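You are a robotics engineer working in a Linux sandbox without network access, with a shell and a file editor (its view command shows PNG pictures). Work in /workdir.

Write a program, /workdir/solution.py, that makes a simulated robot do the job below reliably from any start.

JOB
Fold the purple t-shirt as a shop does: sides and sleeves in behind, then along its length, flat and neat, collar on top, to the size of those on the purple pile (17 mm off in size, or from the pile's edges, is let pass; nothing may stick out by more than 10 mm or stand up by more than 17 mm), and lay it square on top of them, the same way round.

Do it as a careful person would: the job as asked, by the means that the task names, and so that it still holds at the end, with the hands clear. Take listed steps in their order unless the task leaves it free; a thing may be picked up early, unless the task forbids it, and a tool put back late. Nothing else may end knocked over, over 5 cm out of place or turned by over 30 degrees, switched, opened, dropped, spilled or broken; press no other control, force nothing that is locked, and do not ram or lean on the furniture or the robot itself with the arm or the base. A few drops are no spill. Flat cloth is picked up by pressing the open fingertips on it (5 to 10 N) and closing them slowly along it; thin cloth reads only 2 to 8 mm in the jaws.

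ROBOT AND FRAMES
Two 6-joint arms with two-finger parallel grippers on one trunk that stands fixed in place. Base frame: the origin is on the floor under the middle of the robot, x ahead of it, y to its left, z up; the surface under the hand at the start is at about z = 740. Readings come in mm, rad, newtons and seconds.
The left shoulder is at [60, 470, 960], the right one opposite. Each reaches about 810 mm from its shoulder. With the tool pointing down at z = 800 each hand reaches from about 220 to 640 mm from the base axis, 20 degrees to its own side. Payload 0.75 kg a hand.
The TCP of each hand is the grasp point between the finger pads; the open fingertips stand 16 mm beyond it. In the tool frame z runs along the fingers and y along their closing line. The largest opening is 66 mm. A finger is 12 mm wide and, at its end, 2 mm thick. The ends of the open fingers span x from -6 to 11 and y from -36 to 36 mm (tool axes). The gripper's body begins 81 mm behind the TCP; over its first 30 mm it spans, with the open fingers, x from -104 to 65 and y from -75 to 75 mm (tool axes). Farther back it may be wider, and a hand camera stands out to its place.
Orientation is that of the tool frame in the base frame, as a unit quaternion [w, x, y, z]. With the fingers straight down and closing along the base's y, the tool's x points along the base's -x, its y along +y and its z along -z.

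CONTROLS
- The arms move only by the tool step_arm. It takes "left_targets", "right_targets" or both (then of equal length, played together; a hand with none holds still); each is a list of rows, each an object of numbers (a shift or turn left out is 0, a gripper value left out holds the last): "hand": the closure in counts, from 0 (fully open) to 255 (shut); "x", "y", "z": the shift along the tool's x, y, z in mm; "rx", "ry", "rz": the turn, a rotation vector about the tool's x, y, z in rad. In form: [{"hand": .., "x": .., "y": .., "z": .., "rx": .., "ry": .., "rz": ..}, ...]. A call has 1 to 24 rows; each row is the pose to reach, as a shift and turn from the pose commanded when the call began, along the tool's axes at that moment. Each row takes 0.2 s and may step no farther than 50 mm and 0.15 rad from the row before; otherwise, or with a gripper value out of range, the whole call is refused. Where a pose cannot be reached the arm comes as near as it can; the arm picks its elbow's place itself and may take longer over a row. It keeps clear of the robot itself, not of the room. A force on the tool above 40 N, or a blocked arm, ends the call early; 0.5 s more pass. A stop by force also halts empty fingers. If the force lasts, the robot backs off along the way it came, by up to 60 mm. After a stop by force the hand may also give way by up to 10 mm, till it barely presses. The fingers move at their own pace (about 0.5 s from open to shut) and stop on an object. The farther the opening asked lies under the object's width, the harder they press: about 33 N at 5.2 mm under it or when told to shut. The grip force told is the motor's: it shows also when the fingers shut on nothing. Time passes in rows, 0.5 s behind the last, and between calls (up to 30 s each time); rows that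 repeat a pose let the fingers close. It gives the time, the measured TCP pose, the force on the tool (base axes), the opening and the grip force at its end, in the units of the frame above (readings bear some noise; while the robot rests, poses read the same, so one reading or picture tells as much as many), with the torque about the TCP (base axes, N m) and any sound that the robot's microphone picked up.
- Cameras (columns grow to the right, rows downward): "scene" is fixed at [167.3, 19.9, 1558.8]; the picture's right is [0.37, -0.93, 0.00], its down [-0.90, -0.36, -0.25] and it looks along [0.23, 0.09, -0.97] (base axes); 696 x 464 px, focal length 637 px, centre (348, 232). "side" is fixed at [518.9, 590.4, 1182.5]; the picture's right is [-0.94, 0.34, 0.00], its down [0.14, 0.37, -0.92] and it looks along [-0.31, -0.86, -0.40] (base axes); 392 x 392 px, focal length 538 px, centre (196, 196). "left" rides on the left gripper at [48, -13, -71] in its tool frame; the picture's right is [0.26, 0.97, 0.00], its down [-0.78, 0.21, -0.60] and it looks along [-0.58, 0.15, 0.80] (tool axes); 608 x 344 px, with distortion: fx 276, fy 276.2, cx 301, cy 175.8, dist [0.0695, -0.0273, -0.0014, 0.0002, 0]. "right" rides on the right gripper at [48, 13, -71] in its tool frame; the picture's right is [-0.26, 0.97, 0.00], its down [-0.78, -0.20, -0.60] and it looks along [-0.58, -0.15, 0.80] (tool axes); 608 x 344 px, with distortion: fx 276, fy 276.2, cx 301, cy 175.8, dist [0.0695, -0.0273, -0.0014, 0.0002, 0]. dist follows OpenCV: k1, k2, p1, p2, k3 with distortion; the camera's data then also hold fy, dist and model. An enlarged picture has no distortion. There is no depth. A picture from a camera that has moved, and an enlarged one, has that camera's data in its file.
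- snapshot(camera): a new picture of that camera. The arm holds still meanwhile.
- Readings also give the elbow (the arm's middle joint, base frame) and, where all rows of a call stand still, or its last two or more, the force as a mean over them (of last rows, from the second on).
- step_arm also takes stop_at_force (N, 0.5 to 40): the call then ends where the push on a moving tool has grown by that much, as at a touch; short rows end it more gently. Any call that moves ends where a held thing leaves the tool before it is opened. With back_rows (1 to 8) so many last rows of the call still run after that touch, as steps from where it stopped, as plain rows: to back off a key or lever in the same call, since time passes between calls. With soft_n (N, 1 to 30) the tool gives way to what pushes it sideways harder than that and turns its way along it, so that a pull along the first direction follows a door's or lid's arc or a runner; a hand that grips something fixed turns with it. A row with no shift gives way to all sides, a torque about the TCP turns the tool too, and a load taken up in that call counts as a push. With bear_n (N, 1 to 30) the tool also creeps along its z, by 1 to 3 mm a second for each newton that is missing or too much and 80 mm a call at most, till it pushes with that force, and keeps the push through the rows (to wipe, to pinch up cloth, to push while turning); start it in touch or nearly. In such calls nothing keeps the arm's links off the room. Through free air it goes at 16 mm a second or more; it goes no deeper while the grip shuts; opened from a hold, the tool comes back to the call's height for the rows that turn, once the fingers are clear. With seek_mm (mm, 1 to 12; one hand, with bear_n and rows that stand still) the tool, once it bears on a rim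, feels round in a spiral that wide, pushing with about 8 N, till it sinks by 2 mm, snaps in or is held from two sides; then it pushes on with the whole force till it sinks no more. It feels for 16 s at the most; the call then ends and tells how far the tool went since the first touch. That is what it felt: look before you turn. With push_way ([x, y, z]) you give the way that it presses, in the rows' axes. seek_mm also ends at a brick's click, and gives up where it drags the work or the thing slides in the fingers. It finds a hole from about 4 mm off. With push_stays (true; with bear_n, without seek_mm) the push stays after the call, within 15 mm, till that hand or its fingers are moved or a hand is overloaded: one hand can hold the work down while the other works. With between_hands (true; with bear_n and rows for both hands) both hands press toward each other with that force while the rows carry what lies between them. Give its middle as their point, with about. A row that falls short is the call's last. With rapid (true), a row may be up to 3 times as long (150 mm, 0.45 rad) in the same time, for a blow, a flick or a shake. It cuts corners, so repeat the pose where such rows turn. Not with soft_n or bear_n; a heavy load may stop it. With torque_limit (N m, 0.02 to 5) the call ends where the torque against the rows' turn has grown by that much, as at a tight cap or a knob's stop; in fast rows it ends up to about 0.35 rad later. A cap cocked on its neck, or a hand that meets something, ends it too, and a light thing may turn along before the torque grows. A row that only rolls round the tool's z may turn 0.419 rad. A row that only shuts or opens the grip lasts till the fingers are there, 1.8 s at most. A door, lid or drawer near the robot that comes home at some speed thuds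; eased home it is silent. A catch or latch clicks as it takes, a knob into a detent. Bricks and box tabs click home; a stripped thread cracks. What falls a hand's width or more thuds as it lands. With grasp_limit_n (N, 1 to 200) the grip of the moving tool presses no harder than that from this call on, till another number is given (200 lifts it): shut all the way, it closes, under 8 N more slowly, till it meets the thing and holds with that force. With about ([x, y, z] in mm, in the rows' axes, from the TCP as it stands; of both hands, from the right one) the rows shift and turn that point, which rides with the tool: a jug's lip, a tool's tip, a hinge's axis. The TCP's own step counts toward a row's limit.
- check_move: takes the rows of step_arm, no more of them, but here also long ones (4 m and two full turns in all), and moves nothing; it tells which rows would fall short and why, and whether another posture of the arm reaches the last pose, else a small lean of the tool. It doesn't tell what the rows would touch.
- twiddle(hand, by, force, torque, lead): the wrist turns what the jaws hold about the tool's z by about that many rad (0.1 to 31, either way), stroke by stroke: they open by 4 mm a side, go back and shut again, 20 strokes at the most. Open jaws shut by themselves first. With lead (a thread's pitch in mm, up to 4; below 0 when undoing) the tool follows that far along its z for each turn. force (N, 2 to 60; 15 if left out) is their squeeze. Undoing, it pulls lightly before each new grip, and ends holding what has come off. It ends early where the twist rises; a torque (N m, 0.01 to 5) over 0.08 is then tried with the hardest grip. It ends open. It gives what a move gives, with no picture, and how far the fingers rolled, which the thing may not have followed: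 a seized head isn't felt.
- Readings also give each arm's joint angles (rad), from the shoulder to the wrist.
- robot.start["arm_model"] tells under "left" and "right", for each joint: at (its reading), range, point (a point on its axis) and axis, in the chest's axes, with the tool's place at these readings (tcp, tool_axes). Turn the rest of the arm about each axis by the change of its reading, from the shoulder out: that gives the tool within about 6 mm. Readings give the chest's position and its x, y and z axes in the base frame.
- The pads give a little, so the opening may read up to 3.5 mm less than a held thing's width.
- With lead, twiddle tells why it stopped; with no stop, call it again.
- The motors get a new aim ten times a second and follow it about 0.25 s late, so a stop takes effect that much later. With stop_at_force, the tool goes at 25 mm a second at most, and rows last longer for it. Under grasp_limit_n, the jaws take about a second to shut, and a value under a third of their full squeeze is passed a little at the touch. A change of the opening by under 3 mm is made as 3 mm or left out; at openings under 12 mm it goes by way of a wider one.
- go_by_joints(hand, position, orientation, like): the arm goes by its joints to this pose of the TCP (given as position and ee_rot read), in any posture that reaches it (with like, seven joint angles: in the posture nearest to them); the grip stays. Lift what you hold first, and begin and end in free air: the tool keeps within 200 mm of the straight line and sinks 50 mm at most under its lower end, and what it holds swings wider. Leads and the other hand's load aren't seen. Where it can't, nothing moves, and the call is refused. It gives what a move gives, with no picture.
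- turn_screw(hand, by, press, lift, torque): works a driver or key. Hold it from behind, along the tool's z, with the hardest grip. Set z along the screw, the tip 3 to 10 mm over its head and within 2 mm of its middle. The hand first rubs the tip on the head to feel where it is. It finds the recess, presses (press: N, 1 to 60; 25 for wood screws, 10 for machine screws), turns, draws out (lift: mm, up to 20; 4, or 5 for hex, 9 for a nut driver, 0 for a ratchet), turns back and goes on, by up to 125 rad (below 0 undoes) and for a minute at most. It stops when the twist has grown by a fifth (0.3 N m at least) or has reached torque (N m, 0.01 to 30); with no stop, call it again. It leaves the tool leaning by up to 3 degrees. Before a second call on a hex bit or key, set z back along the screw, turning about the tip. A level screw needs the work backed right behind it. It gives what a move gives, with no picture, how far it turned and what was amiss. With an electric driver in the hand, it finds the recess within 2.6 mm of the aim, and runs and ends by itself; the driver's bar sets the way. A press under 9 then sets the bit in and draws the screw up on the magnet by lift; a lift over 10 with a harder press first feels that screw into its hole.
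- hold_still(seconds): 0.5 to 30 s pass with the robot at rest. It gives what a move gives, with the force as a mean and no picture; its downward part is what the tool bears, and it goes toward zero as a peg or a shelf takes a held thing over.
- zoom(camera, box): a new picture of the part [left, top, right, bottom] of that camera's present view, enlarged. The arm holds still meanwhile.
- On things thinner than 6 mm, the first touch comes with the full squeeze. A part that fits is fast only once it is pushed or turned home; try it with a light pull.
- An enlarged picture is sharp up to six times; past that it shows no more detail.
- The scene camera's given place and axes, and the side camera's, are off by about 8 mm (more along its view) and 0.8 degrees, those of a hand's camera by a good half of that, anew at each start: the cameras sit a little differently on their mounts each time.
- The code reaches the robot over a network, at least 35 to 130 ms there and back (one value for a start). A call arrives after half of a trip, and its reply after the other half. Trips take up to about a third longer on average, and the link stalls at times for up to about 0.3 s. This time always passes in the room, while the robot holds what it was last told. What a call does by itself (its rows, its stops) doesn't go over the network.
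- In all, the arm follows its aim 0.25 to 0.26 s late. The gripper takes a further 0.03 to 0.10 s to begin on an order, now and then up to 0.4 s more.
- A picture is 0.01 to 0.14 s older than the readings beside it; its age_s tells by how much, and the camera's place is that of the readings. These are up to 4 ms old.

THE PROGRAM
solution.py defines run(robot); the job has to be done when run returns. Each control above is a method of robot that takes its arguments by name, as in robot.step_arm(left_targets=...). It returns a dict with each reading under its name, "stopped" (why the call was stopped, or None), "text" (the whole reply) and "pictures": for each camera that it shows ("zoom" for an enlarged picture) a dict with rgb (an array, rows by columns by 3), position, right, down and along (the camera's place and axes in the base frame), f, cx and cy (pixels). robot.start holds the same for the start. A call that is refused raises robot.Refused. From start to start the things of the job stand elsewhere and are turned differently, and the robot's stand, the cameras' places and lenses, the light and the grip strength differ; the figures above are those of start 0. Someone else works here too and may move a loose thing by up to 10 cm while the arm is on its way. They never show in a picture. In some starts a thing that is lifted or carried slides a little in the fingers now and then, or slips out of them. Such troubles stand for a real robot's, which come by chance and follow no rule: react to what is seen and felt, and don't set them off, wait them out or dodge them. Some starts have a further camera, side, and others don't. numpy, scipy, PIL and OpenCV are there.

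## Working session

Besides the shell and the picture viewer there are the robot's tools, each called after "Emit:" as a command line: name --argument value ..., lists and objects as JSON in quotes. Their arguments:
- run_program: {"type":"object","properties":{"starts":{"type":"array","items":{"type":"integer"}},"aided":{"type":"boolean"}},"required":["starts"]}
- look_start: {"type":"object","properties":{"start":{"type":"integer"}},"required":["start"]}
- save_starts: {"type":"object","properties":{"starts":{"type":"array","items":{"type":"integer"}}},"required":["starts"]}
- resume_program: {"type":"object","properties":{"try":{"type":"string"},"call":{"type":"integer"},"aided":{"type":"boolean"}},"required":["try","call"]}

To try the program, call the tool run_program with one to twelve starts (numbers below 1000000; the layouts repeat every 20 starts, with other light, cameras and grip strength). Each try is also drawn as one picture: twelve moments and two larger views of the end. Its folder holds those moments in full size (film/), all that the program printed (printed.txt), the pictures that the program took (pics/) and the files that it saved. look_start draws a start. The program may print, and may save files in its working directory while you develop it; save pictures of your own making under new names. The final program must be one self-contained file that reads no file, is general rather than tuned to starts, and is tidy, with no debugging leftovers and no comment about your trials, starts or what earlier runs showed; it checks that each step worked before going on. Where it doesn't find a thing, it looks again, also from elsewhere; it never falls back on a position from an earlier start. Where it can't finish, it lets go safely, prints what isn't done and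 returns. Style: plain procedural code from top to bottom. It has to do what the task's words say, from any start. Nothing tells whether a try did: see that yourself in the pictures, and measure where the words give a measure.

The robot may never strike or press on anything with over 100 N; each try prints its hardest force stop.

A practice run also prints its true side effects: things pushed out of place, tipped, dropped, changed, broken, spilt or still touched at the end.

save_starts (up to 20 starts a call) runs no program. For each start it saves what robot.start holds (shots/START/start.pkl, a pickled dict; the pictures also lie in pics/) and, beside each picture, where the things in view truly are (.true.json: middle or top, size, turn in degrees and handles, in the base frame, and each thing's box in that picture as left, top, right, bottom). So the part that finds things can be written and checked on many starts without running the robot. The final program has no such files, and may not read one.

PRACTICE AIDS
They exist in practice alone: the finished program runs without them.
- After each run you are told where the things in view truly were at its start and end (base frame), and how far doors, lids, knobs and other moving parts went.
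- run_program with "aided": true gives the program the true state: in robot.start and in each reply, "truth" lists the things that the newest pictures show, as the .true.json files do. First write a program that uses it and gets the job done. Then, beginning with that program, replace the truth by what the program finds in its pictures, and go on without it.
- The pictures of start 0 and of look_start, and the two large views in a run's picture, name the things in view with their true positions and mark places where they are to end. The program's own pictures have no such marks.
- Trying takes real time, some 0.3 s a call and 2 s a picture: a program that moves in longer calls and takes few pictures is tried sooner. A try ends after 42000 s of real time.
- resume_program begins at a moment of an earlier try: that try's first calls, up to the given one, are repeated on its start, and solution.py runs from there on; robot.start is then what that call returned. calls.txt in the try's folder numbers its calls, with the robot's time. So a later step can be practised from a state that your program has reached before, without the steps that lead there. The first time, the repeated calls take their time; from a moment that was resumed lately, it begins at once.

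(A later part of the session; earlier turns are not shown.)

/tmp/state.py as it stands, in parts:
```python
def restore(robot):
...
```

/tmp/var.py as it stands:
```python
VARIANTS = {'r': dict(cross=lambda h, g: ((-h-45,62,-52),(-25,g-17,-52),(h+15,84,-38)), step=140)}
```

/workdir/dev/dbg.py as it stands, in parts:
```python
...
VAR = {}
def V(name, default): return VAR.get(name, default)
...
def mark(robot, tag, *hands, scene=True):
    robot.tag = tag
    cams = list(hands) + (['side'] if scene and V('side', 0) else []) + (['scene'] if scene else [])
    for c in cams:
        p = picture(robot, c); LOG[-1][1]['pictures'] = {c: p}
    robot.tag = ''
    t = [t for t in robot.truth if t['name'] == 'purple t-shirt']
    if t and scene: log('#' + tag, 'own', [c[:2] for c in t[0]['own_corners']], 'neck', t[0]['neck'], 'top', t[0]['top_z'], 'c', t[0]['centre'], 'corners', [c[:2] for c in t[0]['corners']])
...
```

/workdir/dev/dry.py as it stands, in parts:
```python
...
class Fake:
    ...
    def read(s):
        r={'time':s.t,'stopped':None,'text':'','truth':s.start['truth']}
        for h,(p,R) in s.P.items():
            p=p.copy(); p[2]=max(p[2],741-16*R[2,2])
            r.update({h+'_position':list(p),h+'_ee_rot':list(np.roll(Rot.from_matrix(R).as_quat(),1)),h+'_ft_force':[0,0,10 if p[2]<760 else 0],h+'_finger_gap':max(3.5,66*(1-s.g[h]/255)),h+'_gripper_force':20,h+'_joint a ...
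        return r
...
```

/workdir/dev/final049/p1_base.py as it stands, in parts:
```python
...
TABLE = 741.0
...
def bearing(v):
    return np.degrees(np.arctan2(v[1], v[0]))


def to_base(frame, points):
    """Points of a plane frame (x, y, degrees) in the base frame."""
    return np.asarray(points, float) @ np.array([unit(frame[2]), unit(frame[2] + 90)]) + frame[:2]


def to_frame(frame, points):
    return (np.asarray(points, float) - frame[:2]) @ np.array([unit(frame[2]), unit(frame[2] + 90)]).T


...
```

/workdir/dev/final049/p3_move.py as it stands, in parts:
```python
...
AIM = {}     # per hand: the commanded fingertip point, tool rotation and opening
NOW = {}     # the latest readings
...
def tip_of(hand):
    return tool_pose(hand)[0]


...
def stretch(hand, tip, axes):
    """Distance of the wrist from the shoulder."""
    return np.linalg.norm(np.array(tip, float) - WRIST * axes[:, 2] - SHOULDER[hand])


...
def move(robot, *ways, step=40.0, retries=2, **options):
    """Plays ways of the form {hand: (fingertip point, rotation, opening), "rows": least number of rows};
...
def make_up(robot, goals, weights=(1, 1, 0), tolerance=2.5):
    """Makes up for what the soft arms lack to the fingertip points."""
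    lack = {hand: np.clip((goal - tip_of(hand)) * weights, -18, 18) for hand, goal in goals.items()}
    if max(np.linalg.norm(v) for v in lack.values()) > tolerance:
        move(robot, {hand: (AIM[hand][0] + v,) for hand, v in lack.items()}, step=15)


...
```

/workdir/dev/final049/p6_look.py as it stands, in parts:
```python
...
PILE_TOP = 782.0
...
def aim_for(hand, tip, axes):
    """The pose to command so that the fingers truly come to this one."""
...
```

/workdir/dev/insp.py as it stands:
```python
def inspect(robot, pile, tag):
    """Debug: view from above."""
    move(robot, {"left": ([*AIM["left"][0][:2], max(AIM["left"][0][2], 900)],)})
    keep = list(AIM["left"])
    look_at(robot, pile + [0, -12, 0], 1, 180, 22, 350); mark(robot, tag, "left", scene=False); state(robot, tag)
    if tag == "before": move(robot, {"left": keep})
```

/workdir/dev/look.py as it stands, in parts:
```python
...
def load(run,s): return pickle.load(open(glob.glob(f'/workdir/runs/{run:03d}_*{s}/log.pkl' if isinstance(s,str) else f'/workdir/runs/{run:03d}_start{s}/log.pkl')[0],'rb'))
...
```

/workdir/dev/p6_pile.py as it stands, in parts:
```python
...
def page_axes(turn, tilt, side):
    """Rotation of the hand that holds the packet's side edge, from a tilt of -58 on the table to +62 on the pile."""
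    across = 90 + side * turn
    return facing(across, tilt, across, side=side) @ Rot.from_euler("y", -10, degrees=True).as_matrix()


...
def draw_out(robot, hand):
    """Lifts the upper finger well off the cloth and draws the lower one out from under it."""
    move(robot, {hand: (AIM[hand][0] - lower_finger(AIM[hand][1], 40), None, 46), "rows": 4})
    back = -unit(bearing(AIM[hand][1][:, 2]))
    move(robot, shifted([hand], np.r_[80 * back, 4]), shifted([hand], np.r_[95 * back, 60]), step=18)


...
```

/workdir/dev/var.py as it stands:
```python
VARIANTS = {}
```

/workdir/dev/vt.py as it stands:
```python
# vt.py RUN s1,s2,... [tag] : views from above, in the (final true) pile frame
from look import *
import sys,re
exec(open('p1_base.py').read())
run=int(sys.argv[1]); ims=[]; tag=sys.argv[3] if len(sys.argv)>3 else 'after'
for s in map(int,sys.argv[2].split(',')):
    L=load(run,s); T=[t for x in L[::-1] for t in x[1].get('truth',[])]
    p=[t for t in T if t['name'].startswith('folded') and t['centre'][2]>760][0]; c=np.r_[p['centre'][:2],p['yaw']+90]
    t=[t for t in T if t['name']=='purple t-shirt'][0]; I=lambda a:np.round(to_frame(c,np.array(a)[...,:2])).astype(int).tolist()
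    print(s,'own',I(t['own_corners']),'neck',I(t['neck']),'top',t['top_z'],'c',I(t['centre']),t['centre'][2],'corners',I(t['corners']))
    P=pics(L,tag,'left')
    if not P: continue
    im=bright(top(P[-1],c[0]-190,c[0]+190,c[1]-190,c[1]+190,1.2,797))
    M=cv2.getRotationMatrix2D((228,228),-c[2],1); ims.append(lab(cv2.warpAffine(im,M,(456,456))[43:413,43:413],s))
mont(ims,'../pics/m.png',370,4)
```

Emit:
run_program --starts '[402,417,415,419,413,418,303,309,421,424,425,427]' --aided true

```text
start 402: the program ran to its end; ended at 210 s after 162 calls; force stops 0; side effects: none; picture: runs/058_start402/film.png
truly, at the start (base frame, mm): purple t-shirt middle [431.0, 20.0, 742.0], its own corners (two of the hem, then the upper outer ends) [[200.0, -147.0, 742.0], [200.0, 186.0, 742.0], [546.0, 272.0, 743.0], [546.0, -232.0, 743.0]], the middle of its top edge [634.0, 20.0, 742.0], 100% lying open; folded purple t-shirt middle [455.0, 488.0, 771.0], turned -69.0 degrees
truly, at the end (base frame, mm): purple t-shirt middle [446.0, 480.0, 793.0], its own corners (two of the hem, then the upper outer ends) [[508.0, 566.0, 787.0], [506.0, 483.0, 789.0], [485.0, 542.0, 790.0], [512.0, 482.0, 795.0]], the middle of its top edge [545.0, 525.0, 783.0], 29% lying open; folded purple t-shirt middle [455.0, 489.0, 771.0], turned -69.0 degrees; folded purple t-shirt middle [468.0, 487.0, 750.0], turned -72.0 degrees; confetti tube middle [570.0, -474.0, 845.0], turned -95.0 degrees; confetti tube middle [575.0, -557.0, 845.0], turned -88.0 degrees
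The shirt lies folded on the pile.

start 417: the program ran to its end; ended at 214 s after 163 calls; force stops 0; side effects: none; picture: runs/058_start417/film.png
truly, at the start (base frame, mm): purple t-shirt middle [431.0, 20.0, 742.0], its own corners (two of the hem, then the upper outer ends) [[200.0, -147.0, 742.0], [200.0, 186.0, 742.0], [546.0, 272.0, 743.0], [546.0, -232.0, 743.0]], the middle of its top edge [634.0, 20.0, 742.0], 100% lying open; folded purple t-shirt middle [306.0, 505.0, 771.0], turned -95.0 degrees; folded purple t-shirt middle [316.0, 492.0, 750.0], turned -97.0 degrees
truly, at the end (base frame, mm): purple t-shirt middle [293.0, 505.0, 792.0], its own corners (two of the hem, then the upper outer ends) [[399.0, 555.0, 788.0], [375.0, 490.0, 793.0], [354.0, 550.0, 791.0], [325.0, 457.0, 795.0]], the middle of its top edge [390.0, 501.0, 783.0], 27% lying open; folded purple t-shirt middle [306.0, 505.0, 771.0], turned -95.0 degrees; folded purple t-shirt middle [316.0, 492.0, 750.0], turned -97.0 degrees; confetti tube middle [570.0, -474.0, 845.0], turned -95.0 degrees; confetti tube middle [575.0, -557.0, 845.0], turned -88.0 degrees
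The shirt lies folded on the pile.

start 415: the program ran to its end; ended at 205 s after 161 calls; force stops 0; side effects: none; picture: runs/058_start415/film.png
truly, at the start (base frame, mm): purple t-shirt middle [431.0, 20.0, 742.0], its own corners (two of the hem, then the upper outer ends) [[200.0, -147.0, 742.0], [200.0, 186.0, 742.0], [546.0, 272.0, 743.0], [546.0, -232.0, 743.0]], the middle of its top edge [634.0, 20.0, 742.0], 100% lying open; confetti tube middle [570.0, -474.0, 845.0], turned -95.0 degrees
truly, at the end (base frame, mm): purple t-shirt middle [378.0, 483.0, 792.0], its own corners (two of the hem, then the upper outer ends) [[447.0, 560.0, 786.0], [452.0, 472.0, 788.0], [429.0, 535.0, 788.0], [438.0, 450.0, 800.0]], the middle of its top edge [492.0, 518.0, 783.0], 30% lying open; folded purple t-shirt middle [386.0, 486.0, 771.0], turned -79.0 degrees; folded purple t-shirt middle [399.0, 490.0, 750.0], turned -83.0 degrees; confetti tube middle [570.0, -474.0, 845.0], turned -95.0 degrees
The shirt lies folded on the pile.

start 419: the program ran to its end; ended at 211 s after 158 calls; force stops 0; side effects: none; picture: runs/058_start419/film.png
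truly, at the start (base frame, mm): purple t-shirt middle [431.0, 20.0, 742.0], its own corners (two of the hem, then the upper outer ends) [[200.0, -147.0, 742.0], [200.0, 186.0, 742.0], [546.0, 272.0, 743.0], [546.0, -232.0, 743.0]], the middle of its top edge [634.0, 20.0, 742.0], 100% lying open; folded purple t-shirt middle [457.0, 440.0, 771.0], turned -75.0 degrees; folded purple t-shirt middle [470.0, 441.0, 750.0], turned -77.0 degrees; confetti tube middle [570.0, -474.0, 845.0], turned -95.0 degrees
truly, at the end (base frame, mm): purple t-shirt middle [448.0, 435.0, 792.0], its own corners (two of the hem, then the upper outer ends) [[530.0, 493.0, 787.0], [528.0, 432.0, 789.0], [487.0, 502.0, 791.0], [502.0, 399.0, 798.0]], the middle of its top edge [558.0, 472.0, 783.0], 28% lying open; folded purple t-shirt middle [457.0, 440.0, 771.0], turned -75.0 degrees; folded purple t-shirt middle [470.0, 441.0, 750.0], turned -77.0 degrees; confetti tube middle [570.0, -474.0, 845.0], turned -95.0 degrees; confetti tube middle [575.0, -557.0, 845.0], turned -88.0 degrees
The shirt lies folded on the pile.

start 413: the program ran to its end; ended at 201 s after 158 calls; force stops 0; side effects: none; picture: runs/058_start413/film.png
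truly, at the start (base frame, mm): purple t-shirt middle [431.0, 20.0, 742.0], its own corners (two of the hem, then the upper outer ends) [[200.0, -147.0, 742.0], [200.0, 186.0, 742.0], [546.0, 272.0, 743.0], [546.0, -232.0, 743.0]], the middle of its top edge [634.0, 20.0, 742.0], 100% lying open; folded purple t-shirt middle [389.0, 455.0, 771.0], turned -98.0 degrees; folded purple t-shirt middle [398.0, 440.0, 750.0], turned -101.0 degrees
truly, at the end (base frame, mm): purple t-shirt middle [378.0, 450.0, 793.0], its own corners (two of the hem, then the upper outer ends) [[486.0, 498.0, 790.0], [458.0, 423.0, 786.0], [440.0, 492.0, 791.0], [411.0, 397.0, 804.0]], the middle of its top edge [492.0, 446.0, 783.0], 28% lying open; folded purple t-shirt middle [389.0, 455.0, 771.0], turned -98.0 degrees; folded purple t-shirt middle [398.0, 440.0, 750.0], turned -101.0 degrees; confetti tube middle [570.0, -474.0, 845.0], turned -95.0 degrees; confetti tube middle [575.0, -557.0, 845.0], turned -88.0 degrees
The shirt lies folded on the pile.

start 418: the program ran to its end; ended at 207 s after 161 calls; force stops 0; side effects: none; picture: runs/058_start418/film.png
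truly, at the start (base frame, mm): purple t-shirt middle [431.0, 20.0, 742.0], its own corners (two of the hem, then the upper outer ends) [[200.0, -147.0, 742.0], [200.0, 186.0, 742.0], [546.0, 272.0, 743.0], [546.0, -232.0, 743.0]], the middle of its top edge [634.0, 20.0, 742.0], 100% lying open; folded purple t-shirt middle [463.0, 511.0, 771.0], turned -79.0 degrees; folded purple t-shirt middle [476.0, 512.0, 750.0], turned -81.0 degrees
truly, at the end (base frame, mm): purple t-shirt middle [451.0, 500.0, 793.0], its own corners (two of the hem, then the upper outer ends) [[527.0, 581.0, 788.0], [533.0, 497.0, 785.0], [495.0, 549.0, 788.0], [505.0, 463.0, 805.0]], the middle of its top edge [559.0, 542.0, 783.0], 29% lying open; folded purple t-shirt middle [477.0, 512.0, 750.0], turned -81.0 degrees; confetti tube middle [570.0, -474.0, 845.0], turned -95.0 degrees; confetti tube middle [575.0, -557.0, 845.0], turned -88.0 degrees
The shirt lies folded on the pile.

start 303: the program ran to its end; ended at 210 s after 157 calls; force stops 0; side effects: none; picture: runs/058_start303/film.png
truly, at the start (base frame, mm): purple t-shirt middle [431.0, 20.0, 742.0], its own corners (two of the hem, then the upper outer ends) [[200.0, -147.0, 742.0], [200.0, 186.0, 742.0], [546.0, 272.0, 743.0], [546.0, -232.0, 743.0]], the middle of its top edge [634.0, 20.0, 742.0], 100% lying open; folded purple t-shirt middle [357.0, 418.0, 771.0], turned -108.0 degrees; folded purple t-shirt middle [363.0, 409.0, 750.0], turned -111.0 degrees
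truly, at the end (base frame, mm): purple t-shirt middle [348.0, 419.0, 792.0], its own corners (two of the hem, then the upper outer ends) [[442.0, 428.0, 787.0], [391.0, 369.0, 790.0], [412.0, 433.0, 790.0], [363.0, 347.0, 796.0]], the middle of its top edge [467.0, 383.0, 783.0], 30% lying open; folded purple t-shirt middle [357.0, 417.0, 771.0], turned -109.0 degrees; folded purple t-shirt middle [363.0, 409.0, 750.0], turned -111.0 degrees; confetti tube middle [570.0, -474.0, 845.0], turned -95.0 degrees; confetti tube middle [575.0, -557.0, 845.0], turned -88.0 degrees
The shirt lies folded on the pile.

start 309: the program ran to its end; ended at 213 s after 159 calls; force stops 0; side effects: none; picture: runs/058_start309/film.png
truly, at the start (base frame, mm): purple t-shirt middle [431.0, 20.0, 742.0], its own corners (two of the hem, then the upper outer ends) [[200.0, -147.0, 742.0], [200.0, 186.0, 742.0], [546.0, 272.0, 743.0], [546.0, -232.0, 743.0]], the middle of its top edge [634.0, 20.0, 742.0], 100% lying open
truly, at the end (base frame, mm): purple t-shirt middle [348.0, 510.0, 793.0], its own corners (two of the hem, then the upper outer ends) [[420.0, 586.0, 787.0], [424.0, 517.0, 787.0], [386.0, 580.0, 792.0], [409.0, 476.0, 801.0]], the middle of its top edge [457.0, 546.0, 783.0], 28% lying open; confetti tube middle [570.0, -474.0, 845.0], turned -95.0 degrees; confetti tube middle [575.0, -557.0, 845.0], turned -88.0 degrees
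The shirt lies folded on the pile.

start 421: the program ran to its end; ended at 199 s after 159 calls; force stops 0; side effects: none; picture: runs/058_start421/film.png
truly, at the start (base frame, mm): purple t-shirt middle [431.0, 20.0, 742.0], its own corners (two of the hem, then the upper outer ends) [[200.0, -147.0, 742.0], [200.0, 186.0, 742.0], [546.0, 272.0, 743.0], [546.0, -232.0, 743.0]], the middle of its top edge [634.0, 20.0, 742.0], 100% lying open
truly, at the end (base frame, mm): purple t-shirt middle [437.0, 484.0, 792.0], its own corners (two of the hem, then the upper outer ends) [[523.0, 544.0, 787.0], [509.0, 468.0, 792.0], [492.0, 527.0, 790.0], [487.0, 442.0, 799.0]], the middle of its top edge [537.0, 499.0, 783.0], 29% lying open; folded purple t-shirt middle [453.0, 478.0, 771.0], turned -83.0 degrees; folded purple t-shirt middle [461.0, 482.0, 750.0], turned -90.0 degrees; confetti tube middle [570.0, -474.0, 845.0], turned -95.0 degrees; confetti tube middle [575.0, -557.0, 845.0], turned -88.0 degrees
The shirt lies folded on the pile.

start 424: the program ran to its end; ended at 219 s after 176 calls; force stops 0; side effects: none; picture: runs/058_start424/film.png
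truly, at the start (base frame, mm): purple t-shirt middle [431.0, 20.0, 742.0], its own corners (two of the hem, then the upper outer ends) [[200.0, -147.0, 742.0], [200.0, 186.0, 742.0], [546.0, 272.0, 743.0], [546.0, -232.0, 743.0]], the middle of its top edge [634.0, 20.0, 742.0], 100% lying open; folded purple t-shirt middle [319.0, 380.0, 771.0], turned -68.0 degrees; folded purple t-shirt middle [332.0, 377.0, 750.0], turned -70.0 degrees; confetti tube middle [570.0, -474.0, 845.0], turned -95.0 degrees
truly, at the end (base frame, mm): purple t-shirt middle [313.0, 369.0, 795.0], its own corners (two of the hem, then the upper outer ends) [[375.0, 425.0, 784.0], [392.0, 402.0, 787.0], [342.0, 434.0, 798.0], [356.0, 348.0, 802.0]], the middle of its top edge [403.0, 417.0, 783.0], 27% lying open; folded purple t-shirt middle [319.0, 380.0, 771.0], turned -68.0 degrees; folded purple t-shirt middle [332.0, 377.0, 750.0], turned -70.0 degrees; confetti tube middle [570.0, -474.0, 845.0], turned -95.0 degrees; confetti tube middle [575.0, -557.0, 845.0], turned -88.0 degrees
The shirt lies folded on the pile.

start 425: the program ran to its end; ended at 209 s after 159 calls; force stops 0; side effects: none; picture: runs/058_start425/film.png
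truly, at the start (base frame, mm): purple t-shirt middle [431.0, 20.0, 742.0], its own corners (two of the hem, then the upper outer ends) [[200.0, -147.0, 742.0], [200.0, 186.0, 742.0], [546.0, 272.0, 743.0], [546.0, -232.0, 743.0]], the middle of its top edge [634.0, 20.0, 742.0], 100% lying open; folded purple t-shirt middle [416.0, 475.0, 771.0], turned -118.0 degrees; folded purple t-shirt middle [420.0, 468.0, 750.0], turned -121.0 degrees; confetti tube middle [570.0, -474.0, 845.0], turned -95.0 degrees; bubble tub middle [568.0, -467.0, 1172.0], turned -89.0 degrees
truly, at the end (base frame, mm): purple t-shirt middle [406.0, 475.0, 792.0], its own corners (two of the hem, then the upper outer ends) [[522.0, 472.0, 788.0], [447.0, 419.0, 792.0], [476.0, 483.0, 789.0], [417.0, 414.0, 801.0]], the middle of its top edge [509.0, 421.0, 788.0], 30% lying open; folded purple t-shirt middle [416.0, 474.0, 771.0], turned -119.0 degrees; folded purple t-shirt middle [420.0, 468.0, 750.0], turned -121.0 degrees; confetti tube middle [570.0, -474.0, 845.0], turned -95.0 degrees; bubble tub middle [568.0, -467.0, 1172.0], turned -89.0 degrees; confetti tube middle [575.0, -557.0, 845.0], turned -88.0 degrees
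The shirt lies folded on the pile.

start 427: the program ran to its end; ended at 206 s after 164 calls; force stops 0; side effects: none; picture: runs/058_start427/film.png
truly, at the start (base frame, mm): purple t-shirt middle [431.0, 20.0, 742.0], its own corners (two of the hem, then the upper outer ends) [[200.0, -147.0, 742.0], [200.0, 186.0, 742.0], [546.0, 272.0, 743.0], [546.0, -232.0, 743.0]], the middle of its top edge [634.0, 20.0, 742.0], 100% lying open; folded purple t-shirt middle [378.0, 486.0, 771.0], turned -71.0 degrees; folded purple t-shirt middle [391.0, 485.0, 750.0], turned -73.0 degrees
truly, at the end (base frame, mm): purple t-shirt middle [366.0, 473.0, 793.0], its own corners (two of the hem, then the upper outer ends) [[438.0, 553.0, 787.0], [441.0, 466.0, 793.0], [402.0, 545.0, 792.0], [419.0, 437.0, 795.0]], the middle of its top edge [472.0, 516.0, 783.0], 28% lying open; folded purple t-shirt middle [378.0, 486.0, 771.0], turned -71.0 degrees; folded purple t-shirt middle [391.0, 485.0, 750.0], turned -73.0 degrees; confetti tube middle [570.0, -474.0, 845.0], turned -95.0 degrees
The shirt lies folded on the pile.
```

```bash
cd /workdir/dev; python3 vt.py 58 402,417,415,419,413,418,303,309,421,424,425,427 after; for s in 402 417 415 419 413 418 303 309 421 424 425 427; do echo $s $(grep -E "^(held .* |check|packet|again|Trying)" ../runs/058_start$s/out.txt | tail -4 | tr '\n' '|'); done
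```

```text
402 own [[77, 53], [45, -24], [47, 39], [51, -27]] neck [97, 1] top 813.0 c [-12, -5] 793.0 corners [[105, 81], [-113, 81], [-119, -81], [94, -97]]
417 own [[88, 58], [70, -9], [44, 49], [23, -46]] neck [84, 3] top 810.0 c [-13, -1] 792.0 corners [[-107, 87], [-114, -81], [94, -89], [87, 93]]
415 own [[74, 61], [62, -26], [52, 40], [44, -45]] neck [110, 11] top 815.0 c [-8, -1] 792.0 corners [[93, 105], [-107, 85], [-111, -88], [101, -99]]
419 own [[84, 32], [67, -26], [45, 52], [33, -51]] neck [106, 5] top 811.0 c [-10, -3] 792.0 corners [[94, 95], [-109, 88], [-115, -85], [97, -94]]
413 own [[90, 56], [73, -22], [45, 44], [30, -54]] neck [103, 5] top 811.0 c [-10, -6] 793.0 corners [[-106, 77], [-107, -92], [98, -93], [94, 93]]
418 own [[78, 66], [62, -17], [39, 43], [26, -42]] neck [99, 20] top 812.0 c [-17, 8] 793.0 corners [[88, 108], [-118, 96], [-114, -76], [86, -89]]
303 own [[77, 38], [48, -34], [47, 33], [28, -64]] neck [115, 4] top 814.0 c [-9, -1] 792.0 corners [[-102, 98], [-121, -76], [93, -100], [115, 83]]
309 own [[75, 46], [59, -21], [40, 50], [34, -56]] neck [99, -2] top 810.0 c [-16, -7] 793.0 corners [[85, 94], [-115, 75], [-116, -89], [93, -100]]
421 own [[78, 57], [54, -17], [45, 44], [29, -40]] neck [86, 11] top 813.0 c [-15, 8] 792.0 corners [[104, 94], [-100, 106], [-126, -63], [80, -100]]
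424 own [[69, 21], [76, -7], [42, 41], [22, -44]] neck [92, 3] top 816.0 c [-10, -8] 795.0 corners [[82, 92], [-102, 80], [-101, -94], [97, -95]]
425 own [[94, 50], [54, -33], [48, 37], [30, -52]] neck [107, -1] top 812.0 c [-9, -4] 792.0 corners [[-103, 91], [-117, -81], [93, -103], [105, 89]]
427 own [[79, 44], [53, -39], [42, 48], [23, -60]] neck [99, -2] top 813.0 c [-16, -8] 793.0 corners [[91, 86], [-113, 78], [-117, -90], [92, -96]]
402 again [467.2, 495.8, 24.4] [221.9, 178.0]|packet [395.9, 0.1, -6.2] [244.1, 176.2]|held [13.1, 47.8] [244.1, 176.2] 8.9 14.4|check [1.3, 0.0, 8.7, 11.1]|
417 again [301.0, 504.4, -4.2] [219.1, 177.9]|packet [391.7, -8.6, 2.3] [240.5, 177.7]|held [9.4, 47.9] [240.5, 177.7] 7.5 17.1|check [-8.5, 1.1, 4.7, 3.8]|
415 again [388.7, 493.1, 11.9] [226.2, 180.9]|packet [375.7, -4.1, -0.5] [244.5, 182.3]|held [3.4, 49.2] [244.5, 182.3] 6.4 15.3|check [7.5, 5.9, 1.8, 10.3]|
419 again [466.8, 440.9, 17.0] [220.9, 177.2]|packet [381.8, 14.1, 1.7] [240.9, 175.9]|held [14.3, 44.8] [240.9, 175.9] 8.4 15.4|check [2.7, 1.8, 3.3, 5.0]|
413 again [397.8, 449.3, -8.3] [224.2, 180.2]|packet [380.2, 34.6, 0.5] [236.2, 181.5]|held [6.1, 47.9] [236.2, 181.5] 8.0 12.9|check [-0.8, 2.2, -1.7, 7.9]|
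418 again [467.7, 501.0, 12.2] [225.1, 181.6]|packet [380.9, 28.2, -0.1] [237.9, 189.4]|held [9.1, 50.1] [237.9, 189.4] 7.0 13.9|check [-1.8, 1.9, 2.1, 11.1]|
303 again [367.8, 428.2, -16.2] [223.9, 178.9]|packet [391.1, 10.3, -2.1] [246.3, 181.3]|held [17.9, 43.1] [246.3, 181.3] 7.7 14.3|check [7.3, 4.2, -3.1, 6.3]|
309 again [360.4, 525.1, 16.5] [220.5, 176.5]|packet [387.6, 5.3, -0.9] [242.4, 177.4]|held [9.8, 45.4] [242.4, 177.4] 8.2 14.1|check [-3.9, -0.9, 7.6, 9.5]|
421 again [457.9, 483.8, 4.0] [228.7, 183.7]|packet [382.8, 3.1, -0.0] [243.6, 185.4]|held [10.5, 47.5] [243.6, 185.4] 6.8 12.0|check [-1.4, 2.0, -14.3, 8.1]|
424 again [318.7, 369.9, 21.4] [219.6, 174.8]|packet [378.6, 30.0, 0.8] [227.2, 184.7]|held [9.5, 48.4] [227.2, 184.7] 6.8 12.9|check [-3.3, -2.1, -5.8, 8.9]|
425 again [422.0, 471.2, -28.0] [225.4, 181.5]|packet [381.8, 24.6, -1.0] [239.0, 184.2]|held [8.9, 49.5] [239.0, 184.2] 7.4 12.0|check [4.7, 0.9, -4.3, 11.3]|
427 again [383.9, 488.3, 21.5] [218.7, 174.6]|packet [393.7, 11.1, -1.3] [242.7, 173.4]|held [13.0, 41.9] [242.7, 173.4] 7.9 12.9|check [-4.4, -5.3, 7.8, 6.6]|
```

View /workdir/pics/m.png

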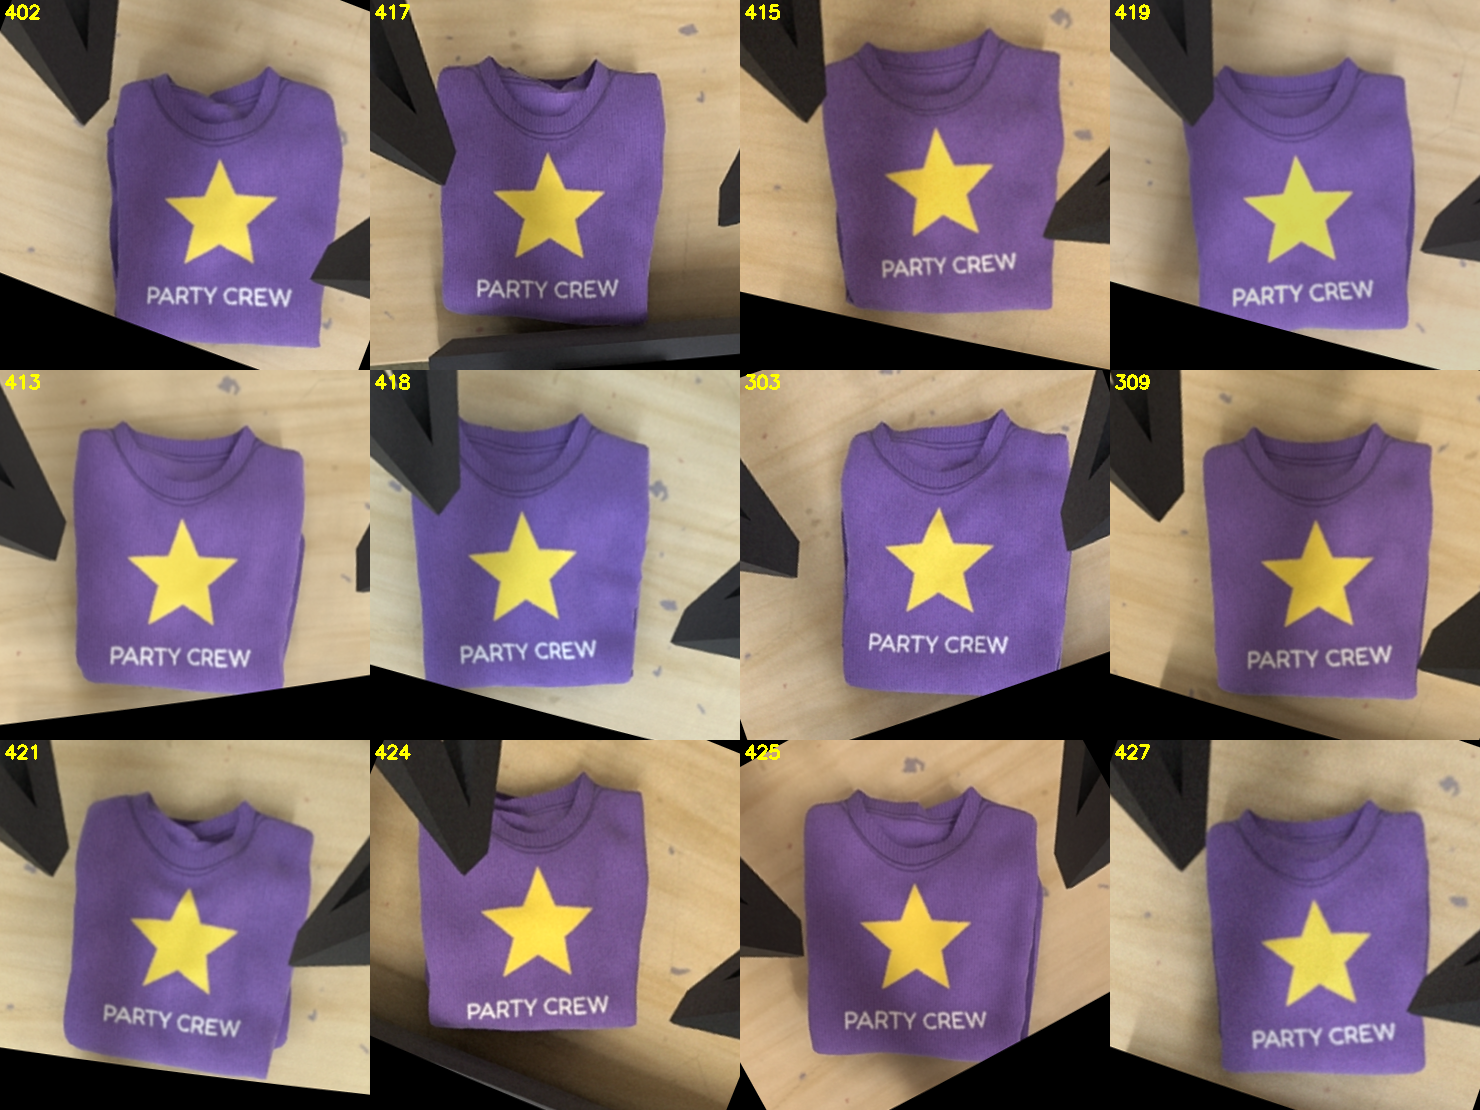

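```bash
cd /workdir/dev; cat > pm.py <<'EOF'
# pm.py RUN : how the pile's top shirt moved, per call
from look import *
import sys,glob,re
exec(open('p1_base.py').read())
run=int(sys.argv[1])
for d in sorted(glob.glob(f'../runs/{run:03d}_start*')):
    s=int(d.split('start')[1]); L=load(run,s); first=None; last=None; out=[]
    for k,x in enumerate(L):
        for t in x[1].get('truth',[]) or []:
            if t['name'].startswith('folded') and t['centre'][2]>760:
                c=np.r_[t['centre'][:2],t['yaw']+90]
                if first is None: first=last=c
                if np.abs(c-last).max()>1.5:
                    out.append((k,x[0],np.r_[to_frame(first,c[:2]),c[2]-first[2]].round().tolist())); last=c
    T=[t for x in L[::-1] for t in x[1].get('truth',[])]
    t=[t for t in T if t['name']=='purple t-shirt'][0]
    C=to_frame(first,np.array(t['corners'])[:,:2]); C=C[np.argsort(np.arctan2(C[:,1],C[:,0]))]
    rot=np.mean([bearing(C[1]-C[0]),bearing(C[2]-C[3]),bearing(C[3]-C[0])-90,bearing(C[2]-C[1])-90])
    print(s,first.round(),'shirt mid',C.mean(0).round(),'rot',round(rot,1),out)
EOF
python3 pm.py 58; python3 pm.py 55; python3 pm.py 48; cat t6.sh r6.py
```

```text
303 [357. 418. -18.] shirt mid [-3.  0.] rot -6.9 []
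309 [361. 522.  15.] shirt mid [-13.  -6.] rot 2.2 []
402 [455. 488.  21.] shirt mid [-8. -3.] rot -2.5 []
413 [389. 455.  -8.] shirt mid [-5. -4.] rot 1.2 []
415 [385. 490.  10.] shirt mid [-6. -4.] rot 2.0 [(120, 'move', [0.0, -3.0, 1.0])]
417 [306. 505.  -5.] shirt mid [-10.   2.] rot -0.2 []
418 [463. 511.  11.] shirt mid [-12.  -6.] rot 4.1 [(119, 'move', [2.0, -15.0, 4.0])]
419 [457. 440.  15.] shirt mid [-8.  1.] rot -0.4 []
421 [449. 488.   2.] shirt mid [-7. -2.] rot -2.3 [(117, 'move', [4.0, -10.0, 5.0])]
424 [319. 380.  22.] shirt mid [-6. -4.] rot 2.1 []
425 [416. 475. -28.] shirt mid [-5. -2.] rot -4.8 []
427 [378. 486.  19.] shirt mid [-12.  -5.] rot -0.1 []
402 [455. 488.  21.] shirt mid [-10. -28.] rot -2.5 []
403 [357. 418. -18.] shirt mid [-11.   3.] rot -5.5 []
406 [321. 401.  -4.] shirt mid [-10.  -6.] rot 1.3 []
409 [361. 522.  15.] shirt mid [-2. -4.] rot -2.2 []
412 [360. 439. -17.] shirt mid [-4. -0.] rot 0.9 []
413 [389. 455.  -8.] shirt mid [3. 2.] rot -0.9 [(115, 'move', [0.0, -2.0, -1.0])]
414 [461. 506.  18.] shirt mid [-0.  3.] rot 1.6 []
415 [385. 490.  10.] shirt mid [12. -2.] rot -1.8 []
416 [376. 406.  18.] shirt mid [-6. -3.] rot 1.3 []
417 [306. 505.  -5.] shirt mid [-13. -85.] rot -9.0 []
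418 [463. 511.  11.] shirt mid [-9. -5.] rot 2.5 [(118, 'move', [4.0, -17.0, 5.0])]
419 [457. 440.  15.] shirt mid [-9.  4.] rot -0.7 []
202 [455. 488.  21.] shirt mid [-5.  6.] rot -4.7 []
203 [357. 418. -18.] shirt mid [-16.  -0.] rot -3.3 []
206 [321. 401.  -4.] shirt mid [-9. -7.] rot 2.2 []
208 [398. 431.  -3.] shirt mid [-5. -6.] rot 1.5 []
217 [306. 505.  -5.] shirt mid [-9.  4.] rot -2.1 []
221 [449. 488.   2.] shirt mid [-5. -4.] rot -0.4 []
225 [416. 475. -28.] shirt mid [-7.  0.] rot -4.3 []
230 [385. 513.   8.] shirt mid [-6.  2.] rot -4.3 []
232 [360. 439. -17.] shirt mid [-11.  -2.] rot 1.1 [(114, 'move', [-2.0, 8.0, 2.0])]
234 [461. 506.  18.] shirt mid [1. 4.] rot 1.6 []
236 [376. 406.  18.] shirt mid [-8. -5.] rot 3.2 []
238 [463. 511.  11.] shirt mid [-7. -1.] rot 2.4 []
#!/bin/bash
# t6.sh 'cross expression in h (half), g (hanging)' [more]
cd /workdir/dev
echo "VARIANTS = {'r': dict(cross=lambda h, g: $1, $2)}" > /tmp/var.py
cat p[1-6]_*.py state309.py insp.py r6.py keys.py /tmp/var.py dbg.py > ../solution.py; python3 -m py_compile ../solution.py; date

def run(robot):
    pile, packet, size, held = restore(robot)
    for hand in HANDS:
        tip, axes = tool_pose(hand); AIM[hand] = [tip - [0.3, -2, 1], axes, 0 if hand == 'left' else 66]
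    size, held, side, hand = np.array([230, 186.]), np.array([12, 49.]), 1, 'left'
    f = np.r_[361, 522, 15]
    def show(tag):
        p = [x for x in robot.truth if x['name'].startswith('folded') and x['centre'][2] > 760]
        t = [t for t in robot.truth if t['name'] == 'purple t-shirt'][0]
        I = lambda a: np.round(to_frame(f, np.array(a)[..., :2])).astype(int).tolist()
        print(tag, 'pile', *[(I(q['centre']), q['centre'][2], q['yaw'] + 90) for q in p], 'tip', I(tip_of('left')), round(tip_of('left')[2]), 'c', I(t['centre']), t['centre'][2], 'own', I(t['own_corners']), 'top', t['top_z'])
    t = [t for t in robot.truth if t['name'] == 'purple t-shirt']
    print(tip_of('left').round(), NOW['left_finger_gap'], t and (t[0]['corners'], t[0]['own_corners']))
    for x, y, opening, closing in V('press', ()):
        spot = np.array([x, y], float)
        axes = leaning('right', [*spot, TABLE], closing, bearing(spot - SHOULDER['right'][:2]))
        move(robot, {'right': ([*spot, 805], axes, opening)}, {'right': ([*spot, 785],)},
             {'right': ([*spot, TABLE + 4 - 9 * give('right', spot)],), "rows": 3}, {"rows": 1})
        print('press', tip_of('right').round(), NOW['right_ft_force']); mark(robot, 'press', 'right', scene=False)
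        move(robot, {'right': ([*spot, 805],), "rows": 2})
    if V('press', ()): withdraw(robot, ['right']); mark(robot, 'pressed')
    hanging, half = abs(held[1]) + size[1] / 2, size[1] / 2
    pile = np.r_[to_base(pile, [-3, -2 * side]), pile[2]]
    def way(across, height, tilt):
        tip = np.r_[to_base(pile, [held[0], side * across]), PILE_TOP + height]
        while stretch(hand, tip, page_axes(pile[2], tilt, side)) > 571 and abs(tilt) > 2:
            tilt -= np.sign(tilt)
        return {hand: aim_for(hand, tip, page_axes(pile[2], tilt, side))}
    low = hanging - (PILE_TOP - TABLE) - 16
    cross = V('cross', None)(half, hanging)
    ways = [{hand: ([*(tip_of(hand)[:2] + [0, 40 * side]), TABLE + 78], page_axes(packet[2], -50, side))}, *[way(*w) for w in cross],
         way(half + 90, 76, -14), way(half + 117, low, 10), way(half + 60, low + 1, 34), way(half - 15, low + 6, 58),
         way(half - 75, 70, 66), way(half - hanging + 14, 46, 64), way(half - hanging, 24, 62)]
    t0 = NOW['time']; move(robot, *ways, step=V('step', 90), rapid=True); print('turn took', NOW['time'] - t0)
    end = np.r_[to_base(pile, held * [1, -1]), PILE_TOP + 24]
    make_up(robot, {hand: aim_for(hand, end, AIM[hand][1])[0]}, (1, 1, 1), tolerance=3.5)
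    draw_out(robot, hand)
    inspect(robot, pile, 'after')
    show('end')
```

```bash
cd /workdir/dev; cat st.py; cat dbg.py | head -80; sed -n '112,124p' ../runs/058_start418/calls.txt | cut -c1-200; echo; sed -n '110,122p' ../runs/058_start421/calls.txt | cut -c1-200; grep -E "^(held|pile|again|packet)" ../runs/058_start418/out.txt ../runs/058_start421/out.txt
```

```text
# state literal for a resume: st.py RUN START CALL
from look import *
import sys,re
run,s,call=sys.argv[1],sys.argv[2],int(sys.argv[3])
L=load(int(run),int(s)); p=[r['pictures']['scene'] for t,r,c in L if 'scene' in r.get('pictures',{}) and 'place' in r['pictures']['scene']][-1]
txt=open(f'../runs/{int(run):03d}_start{s}/out.txt').read()
print('def restore(robot):')
print(f"    VAR['start'] = {s}; VAR['side'] = {int(s)%20 in (0,1,6,7,16)}; VAR.update(VARIANTS.get('r', {{}}))")
print(f"    SCENE.update(place=np.array({p['place'].tolist()}), axes=np.array({p['axes'].tolist()}))")
for h in ('left','right'):
    print(f"    MOUNT['{h}'] = np.array({re.search('mount '+h+r' (\[.*?\])',txt)[1]})")
    a=L[call][2][h]; print(f"    AIM['{h}'] = [np.array({a[0].tolist()}), np.array({a[1].tolist()}), {a[2]}]")
print("    NOW.update(robot.start)")
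print("    MODEL.update(%r)"%pickle.load(open(f'/workdir/shots/{int(s)%20}/start.pkl','rb'))['arm_model'])
g=lambda k:[[float(x) for x in re.findall(r'-?\d+\.?\d*|nan',l)] for l in txt.split('\n') if l.startswith(k)]
print(f"    OFFSETS['left'] = np.radians({g('fit')[-1][:10]})")
print(f"    return np.array({g('pile')[-1][:3]}), np.array({g('packet')[-1][:3]}), np.array({g('packet')[-1][3:5]}), np.array({g('held')[-1][:2]})")

import pickle, sys, traceback
DRY = False
LOG = []
OUT = open("out.txt", "w")
VAR = {}
def V(name, default): return VAR.get(name, default)
def fmt(a):
    if isinstance(a, str): return a
    try: return str(np.round(np.array(a, float), 1).tolist())
    except Exception: return str(a)
def log(*a): print(*map(fmt, a), file=OUT, flush=True)
def trace(part):
    who = [f.name for f in traceback.extract_stack()[:-2] if f.name not in ('<module>', 'run', '_run')][-2:]
    o = f"  t={NOW['time']:.1f} {'>'.join(who)}"
    for h in part[0]:
        o += f" | {h[0]} {fmt(tip_of(h))} e={fmt(tip_of(h)-part[-1][h][0])} F={np.round(NOW[h+'_ft_force']).astype(int).tolist()} g={NOW[h+'_finger_gap']}"
    if NOW['stopped'] and 'as was asked' in NOW['stopped']: o += ' TOUCH'
    elif NOW['stopped']: o += ' STOP ' + NOW['stopped'][:90]; print('STOP', NOW['time'], who, NOW['stopped'][:70])
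    if 'out of reach' in NOW['text']: o += ' SHORT ' + str([v for k, v in NOW.items() if 'out of reach' in k])[:200]; print('SHORT', NOW['time'], who)
    print(o, file=OUT, flush=True)
class Wrap:
    def __init__(s, r): s.r = r; s.start = r.start; s.Refused = r.Refused; s.tag = ''; s.truth = r.start.get('truth', [])
    def __getattr__(s, n):
        def f(**k):
            r = getattr(s.r, n)(**k); s.truth = r.get('truth', s.truth)
            tag = s.tag or [x.name for x in traceback.extract_stack()[:-1] if x.name not in ('picture', '_picture', 'scene_edges', '<dictcomp>')][-1]
            LOG.append((tag, dict(r), {h: list(AIM[h]) for h in AIM})); return r
        return f
_picture = picture
def picture(robot, camera):
    p = _picture(robot, camera)
    if LOG: LOG[-1][1]['pictures'] = {camera: p}
    return p
def mark(robot, tag, *hands, scene=True):
    robot.tag = tag
    cams = list(hands) + (['side'] if scene and V('side', 0) else []) + (['scene'] if scene else [])
    for c in cams:
        p = picture(robot, c); LOG[-1][1]['pictures'] = {c: p}
    robot.tag = ''
    t = [t for t in robot.truth if t['name'] == 'purple t-shirt']
    if t and scene: log('#' + tag, 'own', [c[:2] for c in t[0]['own_corners']], 'neck', t[0]['neck'], 'top', t[0]['top_z'], 'c', t[0]['centre'], 'corners', [c[:2] for c in t[0]['corners']])
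PILES = {2:(455,488,21),19:(457,440,15),0:(380,494,31),1:(449,488,2),3:(357,418,-18),4:(319,380,22),5:(416,475,-28),6:(321,401,-4),7:(378,486,19),8:(398,431,-3),9:(361,522,15),10:(385,513,8),11:(330,419,31),12:(360,439,-17),13:(389,455,-8),14:(461,506,18),15:(385,490,10),16:(376,406,18),17:(306,505,-5),18:(463,511,11)}
def top_z(robot): return [t['top_z'] for t in robot.truth if t['name'] == 'purple t-shirt']
def state(robot, tag):
    if not robot.truth: return
    if not any(t['name'].startswith('folded') for t in robot.truth): log('#' + tag, 'top', top_z(robot)); return
    p = [t for t in robot.truth if t['name'].startswith('folded') and t['centre'][2] > 760]
    log('#' + tag, 'top', top_z(robot), 'pile', *[[*t['centre'], t['yaw']] for t in p])
def true_pile(robot): return np.array(PILES[VAR['start']], float)
_run = run
def run(robot):
    VAR['start'] = which(robot)
    VAR.update(VARIANTS.get(VAR['start'], {}))
    try: _run(Wrap(robot))
    except Failed as e: print('FAILED', e); log('FAILED', traceback.format_exc())
    finally:
        if not DRY: pickle.dump(LOG, open('log.pkl', 'wb'))
112 138.1 s step_arm
113 142.3 s step_arm
114 143.1 s step_arm
115 143.1 s snapshot
116 144.9 s step_arm
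117 147.7 s step_arm
118 147.8 s snapshot
119 147.9 s snapshot
120 151.5 s step_arm
121 152.3 s step_arm
122 153.7 s step_arm
123 156.1 s step_arm
124 156.8 s step_arm

110 132.4 s step_arm
111 133.8 s step_arm
112 137.9 s step_arm
113 138.0 s snapshot
114 139.7 s step_arm
115 142.5 s step_arm
116 142.6 s snapshot
117 142.7 s snapshot
118 146.2 s step_arm
119 147.0 s step_arm
120 148.3 s step_arm
121 150.7 s step_arm
122 151.4 s step_arm
../runs/058_start418/out.txt:pile [468.2, 500.7, 12.4] [224.8, 181.1] 6.0
../runs/058_start418/out.txt:held [18.3, 42.6] [18.1, -40.5] [-7.2, 0.3] [-7.2, -2.0]
../runs/058_start418/out.txt:packet [383.8, 28.0, 0.0] [231.6, 189.8]
../runs/058_start418/out.txt:again [467.7, 501.0, 12.2] [225.1, 181.6]
../runs/058_start418/out.txt:packet [380.9, 28.2, -0.1] [237.9, 189.4]
../runs/058_start418/out.txt:held [9.1, 50.1] [237.9, 189.4] 7.0 13.9
../runs/058_start421/out.txt:pile [459.7, 484.3, 4.4] [228.0, 183.8] 6.0
../runs/058_start421/out.txt:held [20.9, 39.7] [18.4, -40.6] [-1.5, 3.3] [-3.6, -4.9]
../runs/058_start421/out.txt:packet [386.5, 3.1, -0.3] [236.5, 186.0]
../runs/058_start421/out.txt:again [457.9, 483.8, 4.0] [228.7, 183.7]
../runs/058_start421/out.txt:packet [382.8, 3.1, -0.0] [243.6, 185.4]
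../runs/058_start421/out.txt:held [10.5, 47.5] [243.6, 185.4] 6.8 12.0
```

```bash
cd /workdir/dev; cat > r8.py <<'EOF'


def run(robot):
    pile, packet, size, held = restore(robot)
    side, hand = 1, 'left'
    f = np.array(PILES[VAR['start'] % 20], float)
    def show(tag):
        p = [x for x in robot.truth if x['name'].startswith('folded') and x['centre'][2] > 760]
        t = [t for t in robot.truth if t['name'] == 'purple t-shirt'][0]
        I = lambda a: np.round(to_frame(f, np.array(a)[..., :2])).astype(int).tolist()
        print(tag, 'pile', *[(I(q['centre']), q['centre'][2], q['yaw'] + 90 - f[2]) for q in p], 'tip', I(tip_of('left')), round(tip_of('left')[2]), 'c', I(t['centre']), t['centre'][2], 'own', I(t['own_corners']), 'corners', I(t['corners']), 'top', t['top_z'])
    hanging, half = abs(held[1]) + size[1] / 2, size[1] / 2
    pile = np.r_[to_base(pile, [-3, -2 * side]), pile[2]]
    def way(across, height, tilt, rows=1):
        tip = np.r_[to_base(pile, [held[0], side * across]), PILE_TOP + height]
        while stretch(hand, tip, page_axes(pile[2], tilt, side)) > 571 and abs(tilt) > 2:
            tilt -= np.sign(tilt)
        return {hand: aim_for(hand, tip, page_axes(pile[2], tilt, side)), "rows": rows}
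    low = hanging - (PILE_TOP - TABLE) - 16
    W = V('ways', None)(half, hanging, low)
    ways = [{hand: ([*(tip_of(hand)[:2] + [0, 40 * side]), TABLE + 78], page_axes(packet[2], -50, side))},
            way(-half - 42, 66, -52, 3), way(-32, hanging - 8, -52), way(half + 15, 84, -38, 2), *[way(*w) for w in W],
            way(half - hanging + 14, 46, 64), way(half - hanging, 24, 62)]
    t0 = NOW['time']
    if V('cut', 0):
        k = 0
        for cut in V('cut', 0):
            move(robot, *ways[k:cut], step=140, rapid=True); k = cut
            mark(robot, 'v', 'left', scene=False); show(cut)
        ways = ways[k:]
    move(robot, *ways, step=140, rapid=True); print('turn took', NOW['time'] - t0)
    end = np.r_[to_base(pile, held * [1, -1]), PILE_TOP + 24]
    make_up(robot, {hand: aim_for(hand, end, AIM[hand][1])[0]}, (1, 1, 1), tolerance=3.5)
    show('laid')
    draw_out(robot, hand)
    show('out')
    inspect(robot, pile, 'after')
    show('end')
EOF
cat > t8.sh <<'EOF'
#!/bin/bash
# t8.sh START CALL 'ways expression in h (half), g (hanging), l (low)' [more]
cd /workdir/dev
echo "VARIANTS = {'r': dict(ways=lambda h, g, l: $3, $4)}" > /tmp/var.py
[ -f /tmp/state_$1.py ] || python3 st.py ${RUN:-58} $1 $2 > /tmp/state_$1.py
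cat p[1-6]_*.py /tmp/state_$1.py insp.py r8.py keys.py /tmp/var.py dbg.py > ../solution.py; python3 -m py_compile ../solution.py; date
EOF
chmod +x t8.sh; ./t8.sh 418 119 '[(h+100,76,-14),(h+137,l,10),(h+70,l+1,34),(h-15,l+6,58),(h-75,70,66)]'; python3 - <<'EOF'
import sys; sys.path.insert(0,'/workdir/dev')
import os; os.chdir('/workdir/dev')
for f in ('p1_base.py','p2_vis.py','p3_move.py','p6_look.py','p6_pile.py'): exec(''.join(l for l in open(f) if not l.rstrip().endswith('#D')))
PILES = {2:(455,488,21),19:(457,440,15),0:(380,494,31),1:(449,488,2),3:(357,418,-18),4:(319,380,22),5:(416,475,-28),6:(321,401,-4),7:(378,486,19),8:(398,431,-3),9:(361,522,15),10:(385,513,8),11:(330,419,31),12:(360,439,-17),13:(389,455,-8),14:(461,506,18),15:(385,490,10),16:(376,406,18),17:(306,505,-5),18:(463,511,11)}
for k,p in sorted(PILES.items()):
    p=np.array(p,float); o=[]
    for a,h,t in ((-132,66,-52),(-32,130,-52),(105,84,-38),(180,76,-14),(207,81,10),(227,81,10),(150,82,34),(75,87,58),(15,70,66),(-48,24,62)):
        tip=np.r_[to_base(p,[8,a]),782+h]; o.append(round(stretch('left',tip,page_axes(p[2],t,1))))
    print(k,p,o, to_base(p,[8,227]).round())
EOF
```

```text
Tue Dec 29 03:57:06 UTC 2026
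0 [380. 494.  31.] [280, 270, 283, 291, 282, 284, 292, 359, 414, 462] [270. 693.]
1 [449. 488.   2.] [363, 395, 439, 443, 415, 424, 370, 374, 401, 431] [449. 715.]
2 [455. 488.  21.] [358, 356, 371, 377, 366, 369, 367, 416, 461, 502] [381. 703.]
3 [357. 418. -18.] [281, 333, 394, 398, 361, 373, 290, 277, 303, 336] [435. 631.]
4 [319. 380.  22.] [229, 200, 199, 212, 210, 210, 245, 337, 402, 456] [241. 593.]
5 [416. 475. -28.] [351, 425, 501, 503, 457, 472, 357, 291, 283, 295] [530. 672.]
6 [321. 401.  -4.] [237, 264, 309, 315, 287, 296, 250, 283, 330, 375] [345. 627.]
7 [378. 486.  19.] [282, 292, 322, 328, 309, 315, 293, 338, 385, 429] [312. 703.]
8 [398. 431.  -3.] [311, 341, 384, 389, 362, 371, 320, 336, 370, 406] [418. 657.]
9 [361. 522.  15.] [275, 307, 353, 358, 329, 338, 286, 306, 345, 384] [310. 743.]
10 [385. 513.   8.] [301, 337, 386, 390, 360, 370, 310, 318, 350, 386] [361. 739.]
11 [330. 419.  31.] [230, 200, 198, 210, 209, 209, 246, 338, 403, 457] [220. 618.]
12 [360. 439. -17.] [283, 340, 404, 407, 368, 381, 292, 271, 294, 325] [434. 654.]
13 [389. 455.  -8.] [306, 352, 407, 411, 377, 388, 315, 308, 334, 366] [429. 679.]
14 [461. 506.  18.] [367, 375, 398, 403, 388, 393, 376, 413, 452, 491] [398. 724.]
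15 [385. 490.  10.] [295, 321, 363, 368, 342, 350, 305, 327, 366, 405] [353. 715.]
16 [376. 406.  18.] [280, 266, 273, 282, 276, 277, 293, 365, 422, 471] [313. 624.]
17 [306. 505.  -5.] [232, 298, 369, 373, 330, 344, 243, 219, 246, 283] [334. 730.]
18 [463. 511.  11.] [374, 396, 430, 434, 413, 420, 382, 401, 432, 466] [428. 735.]
19 [457. 440.  15.] [360, 356, 369, 375, 366, 369, 369, 420, 466, 508] [406. 661.]
```

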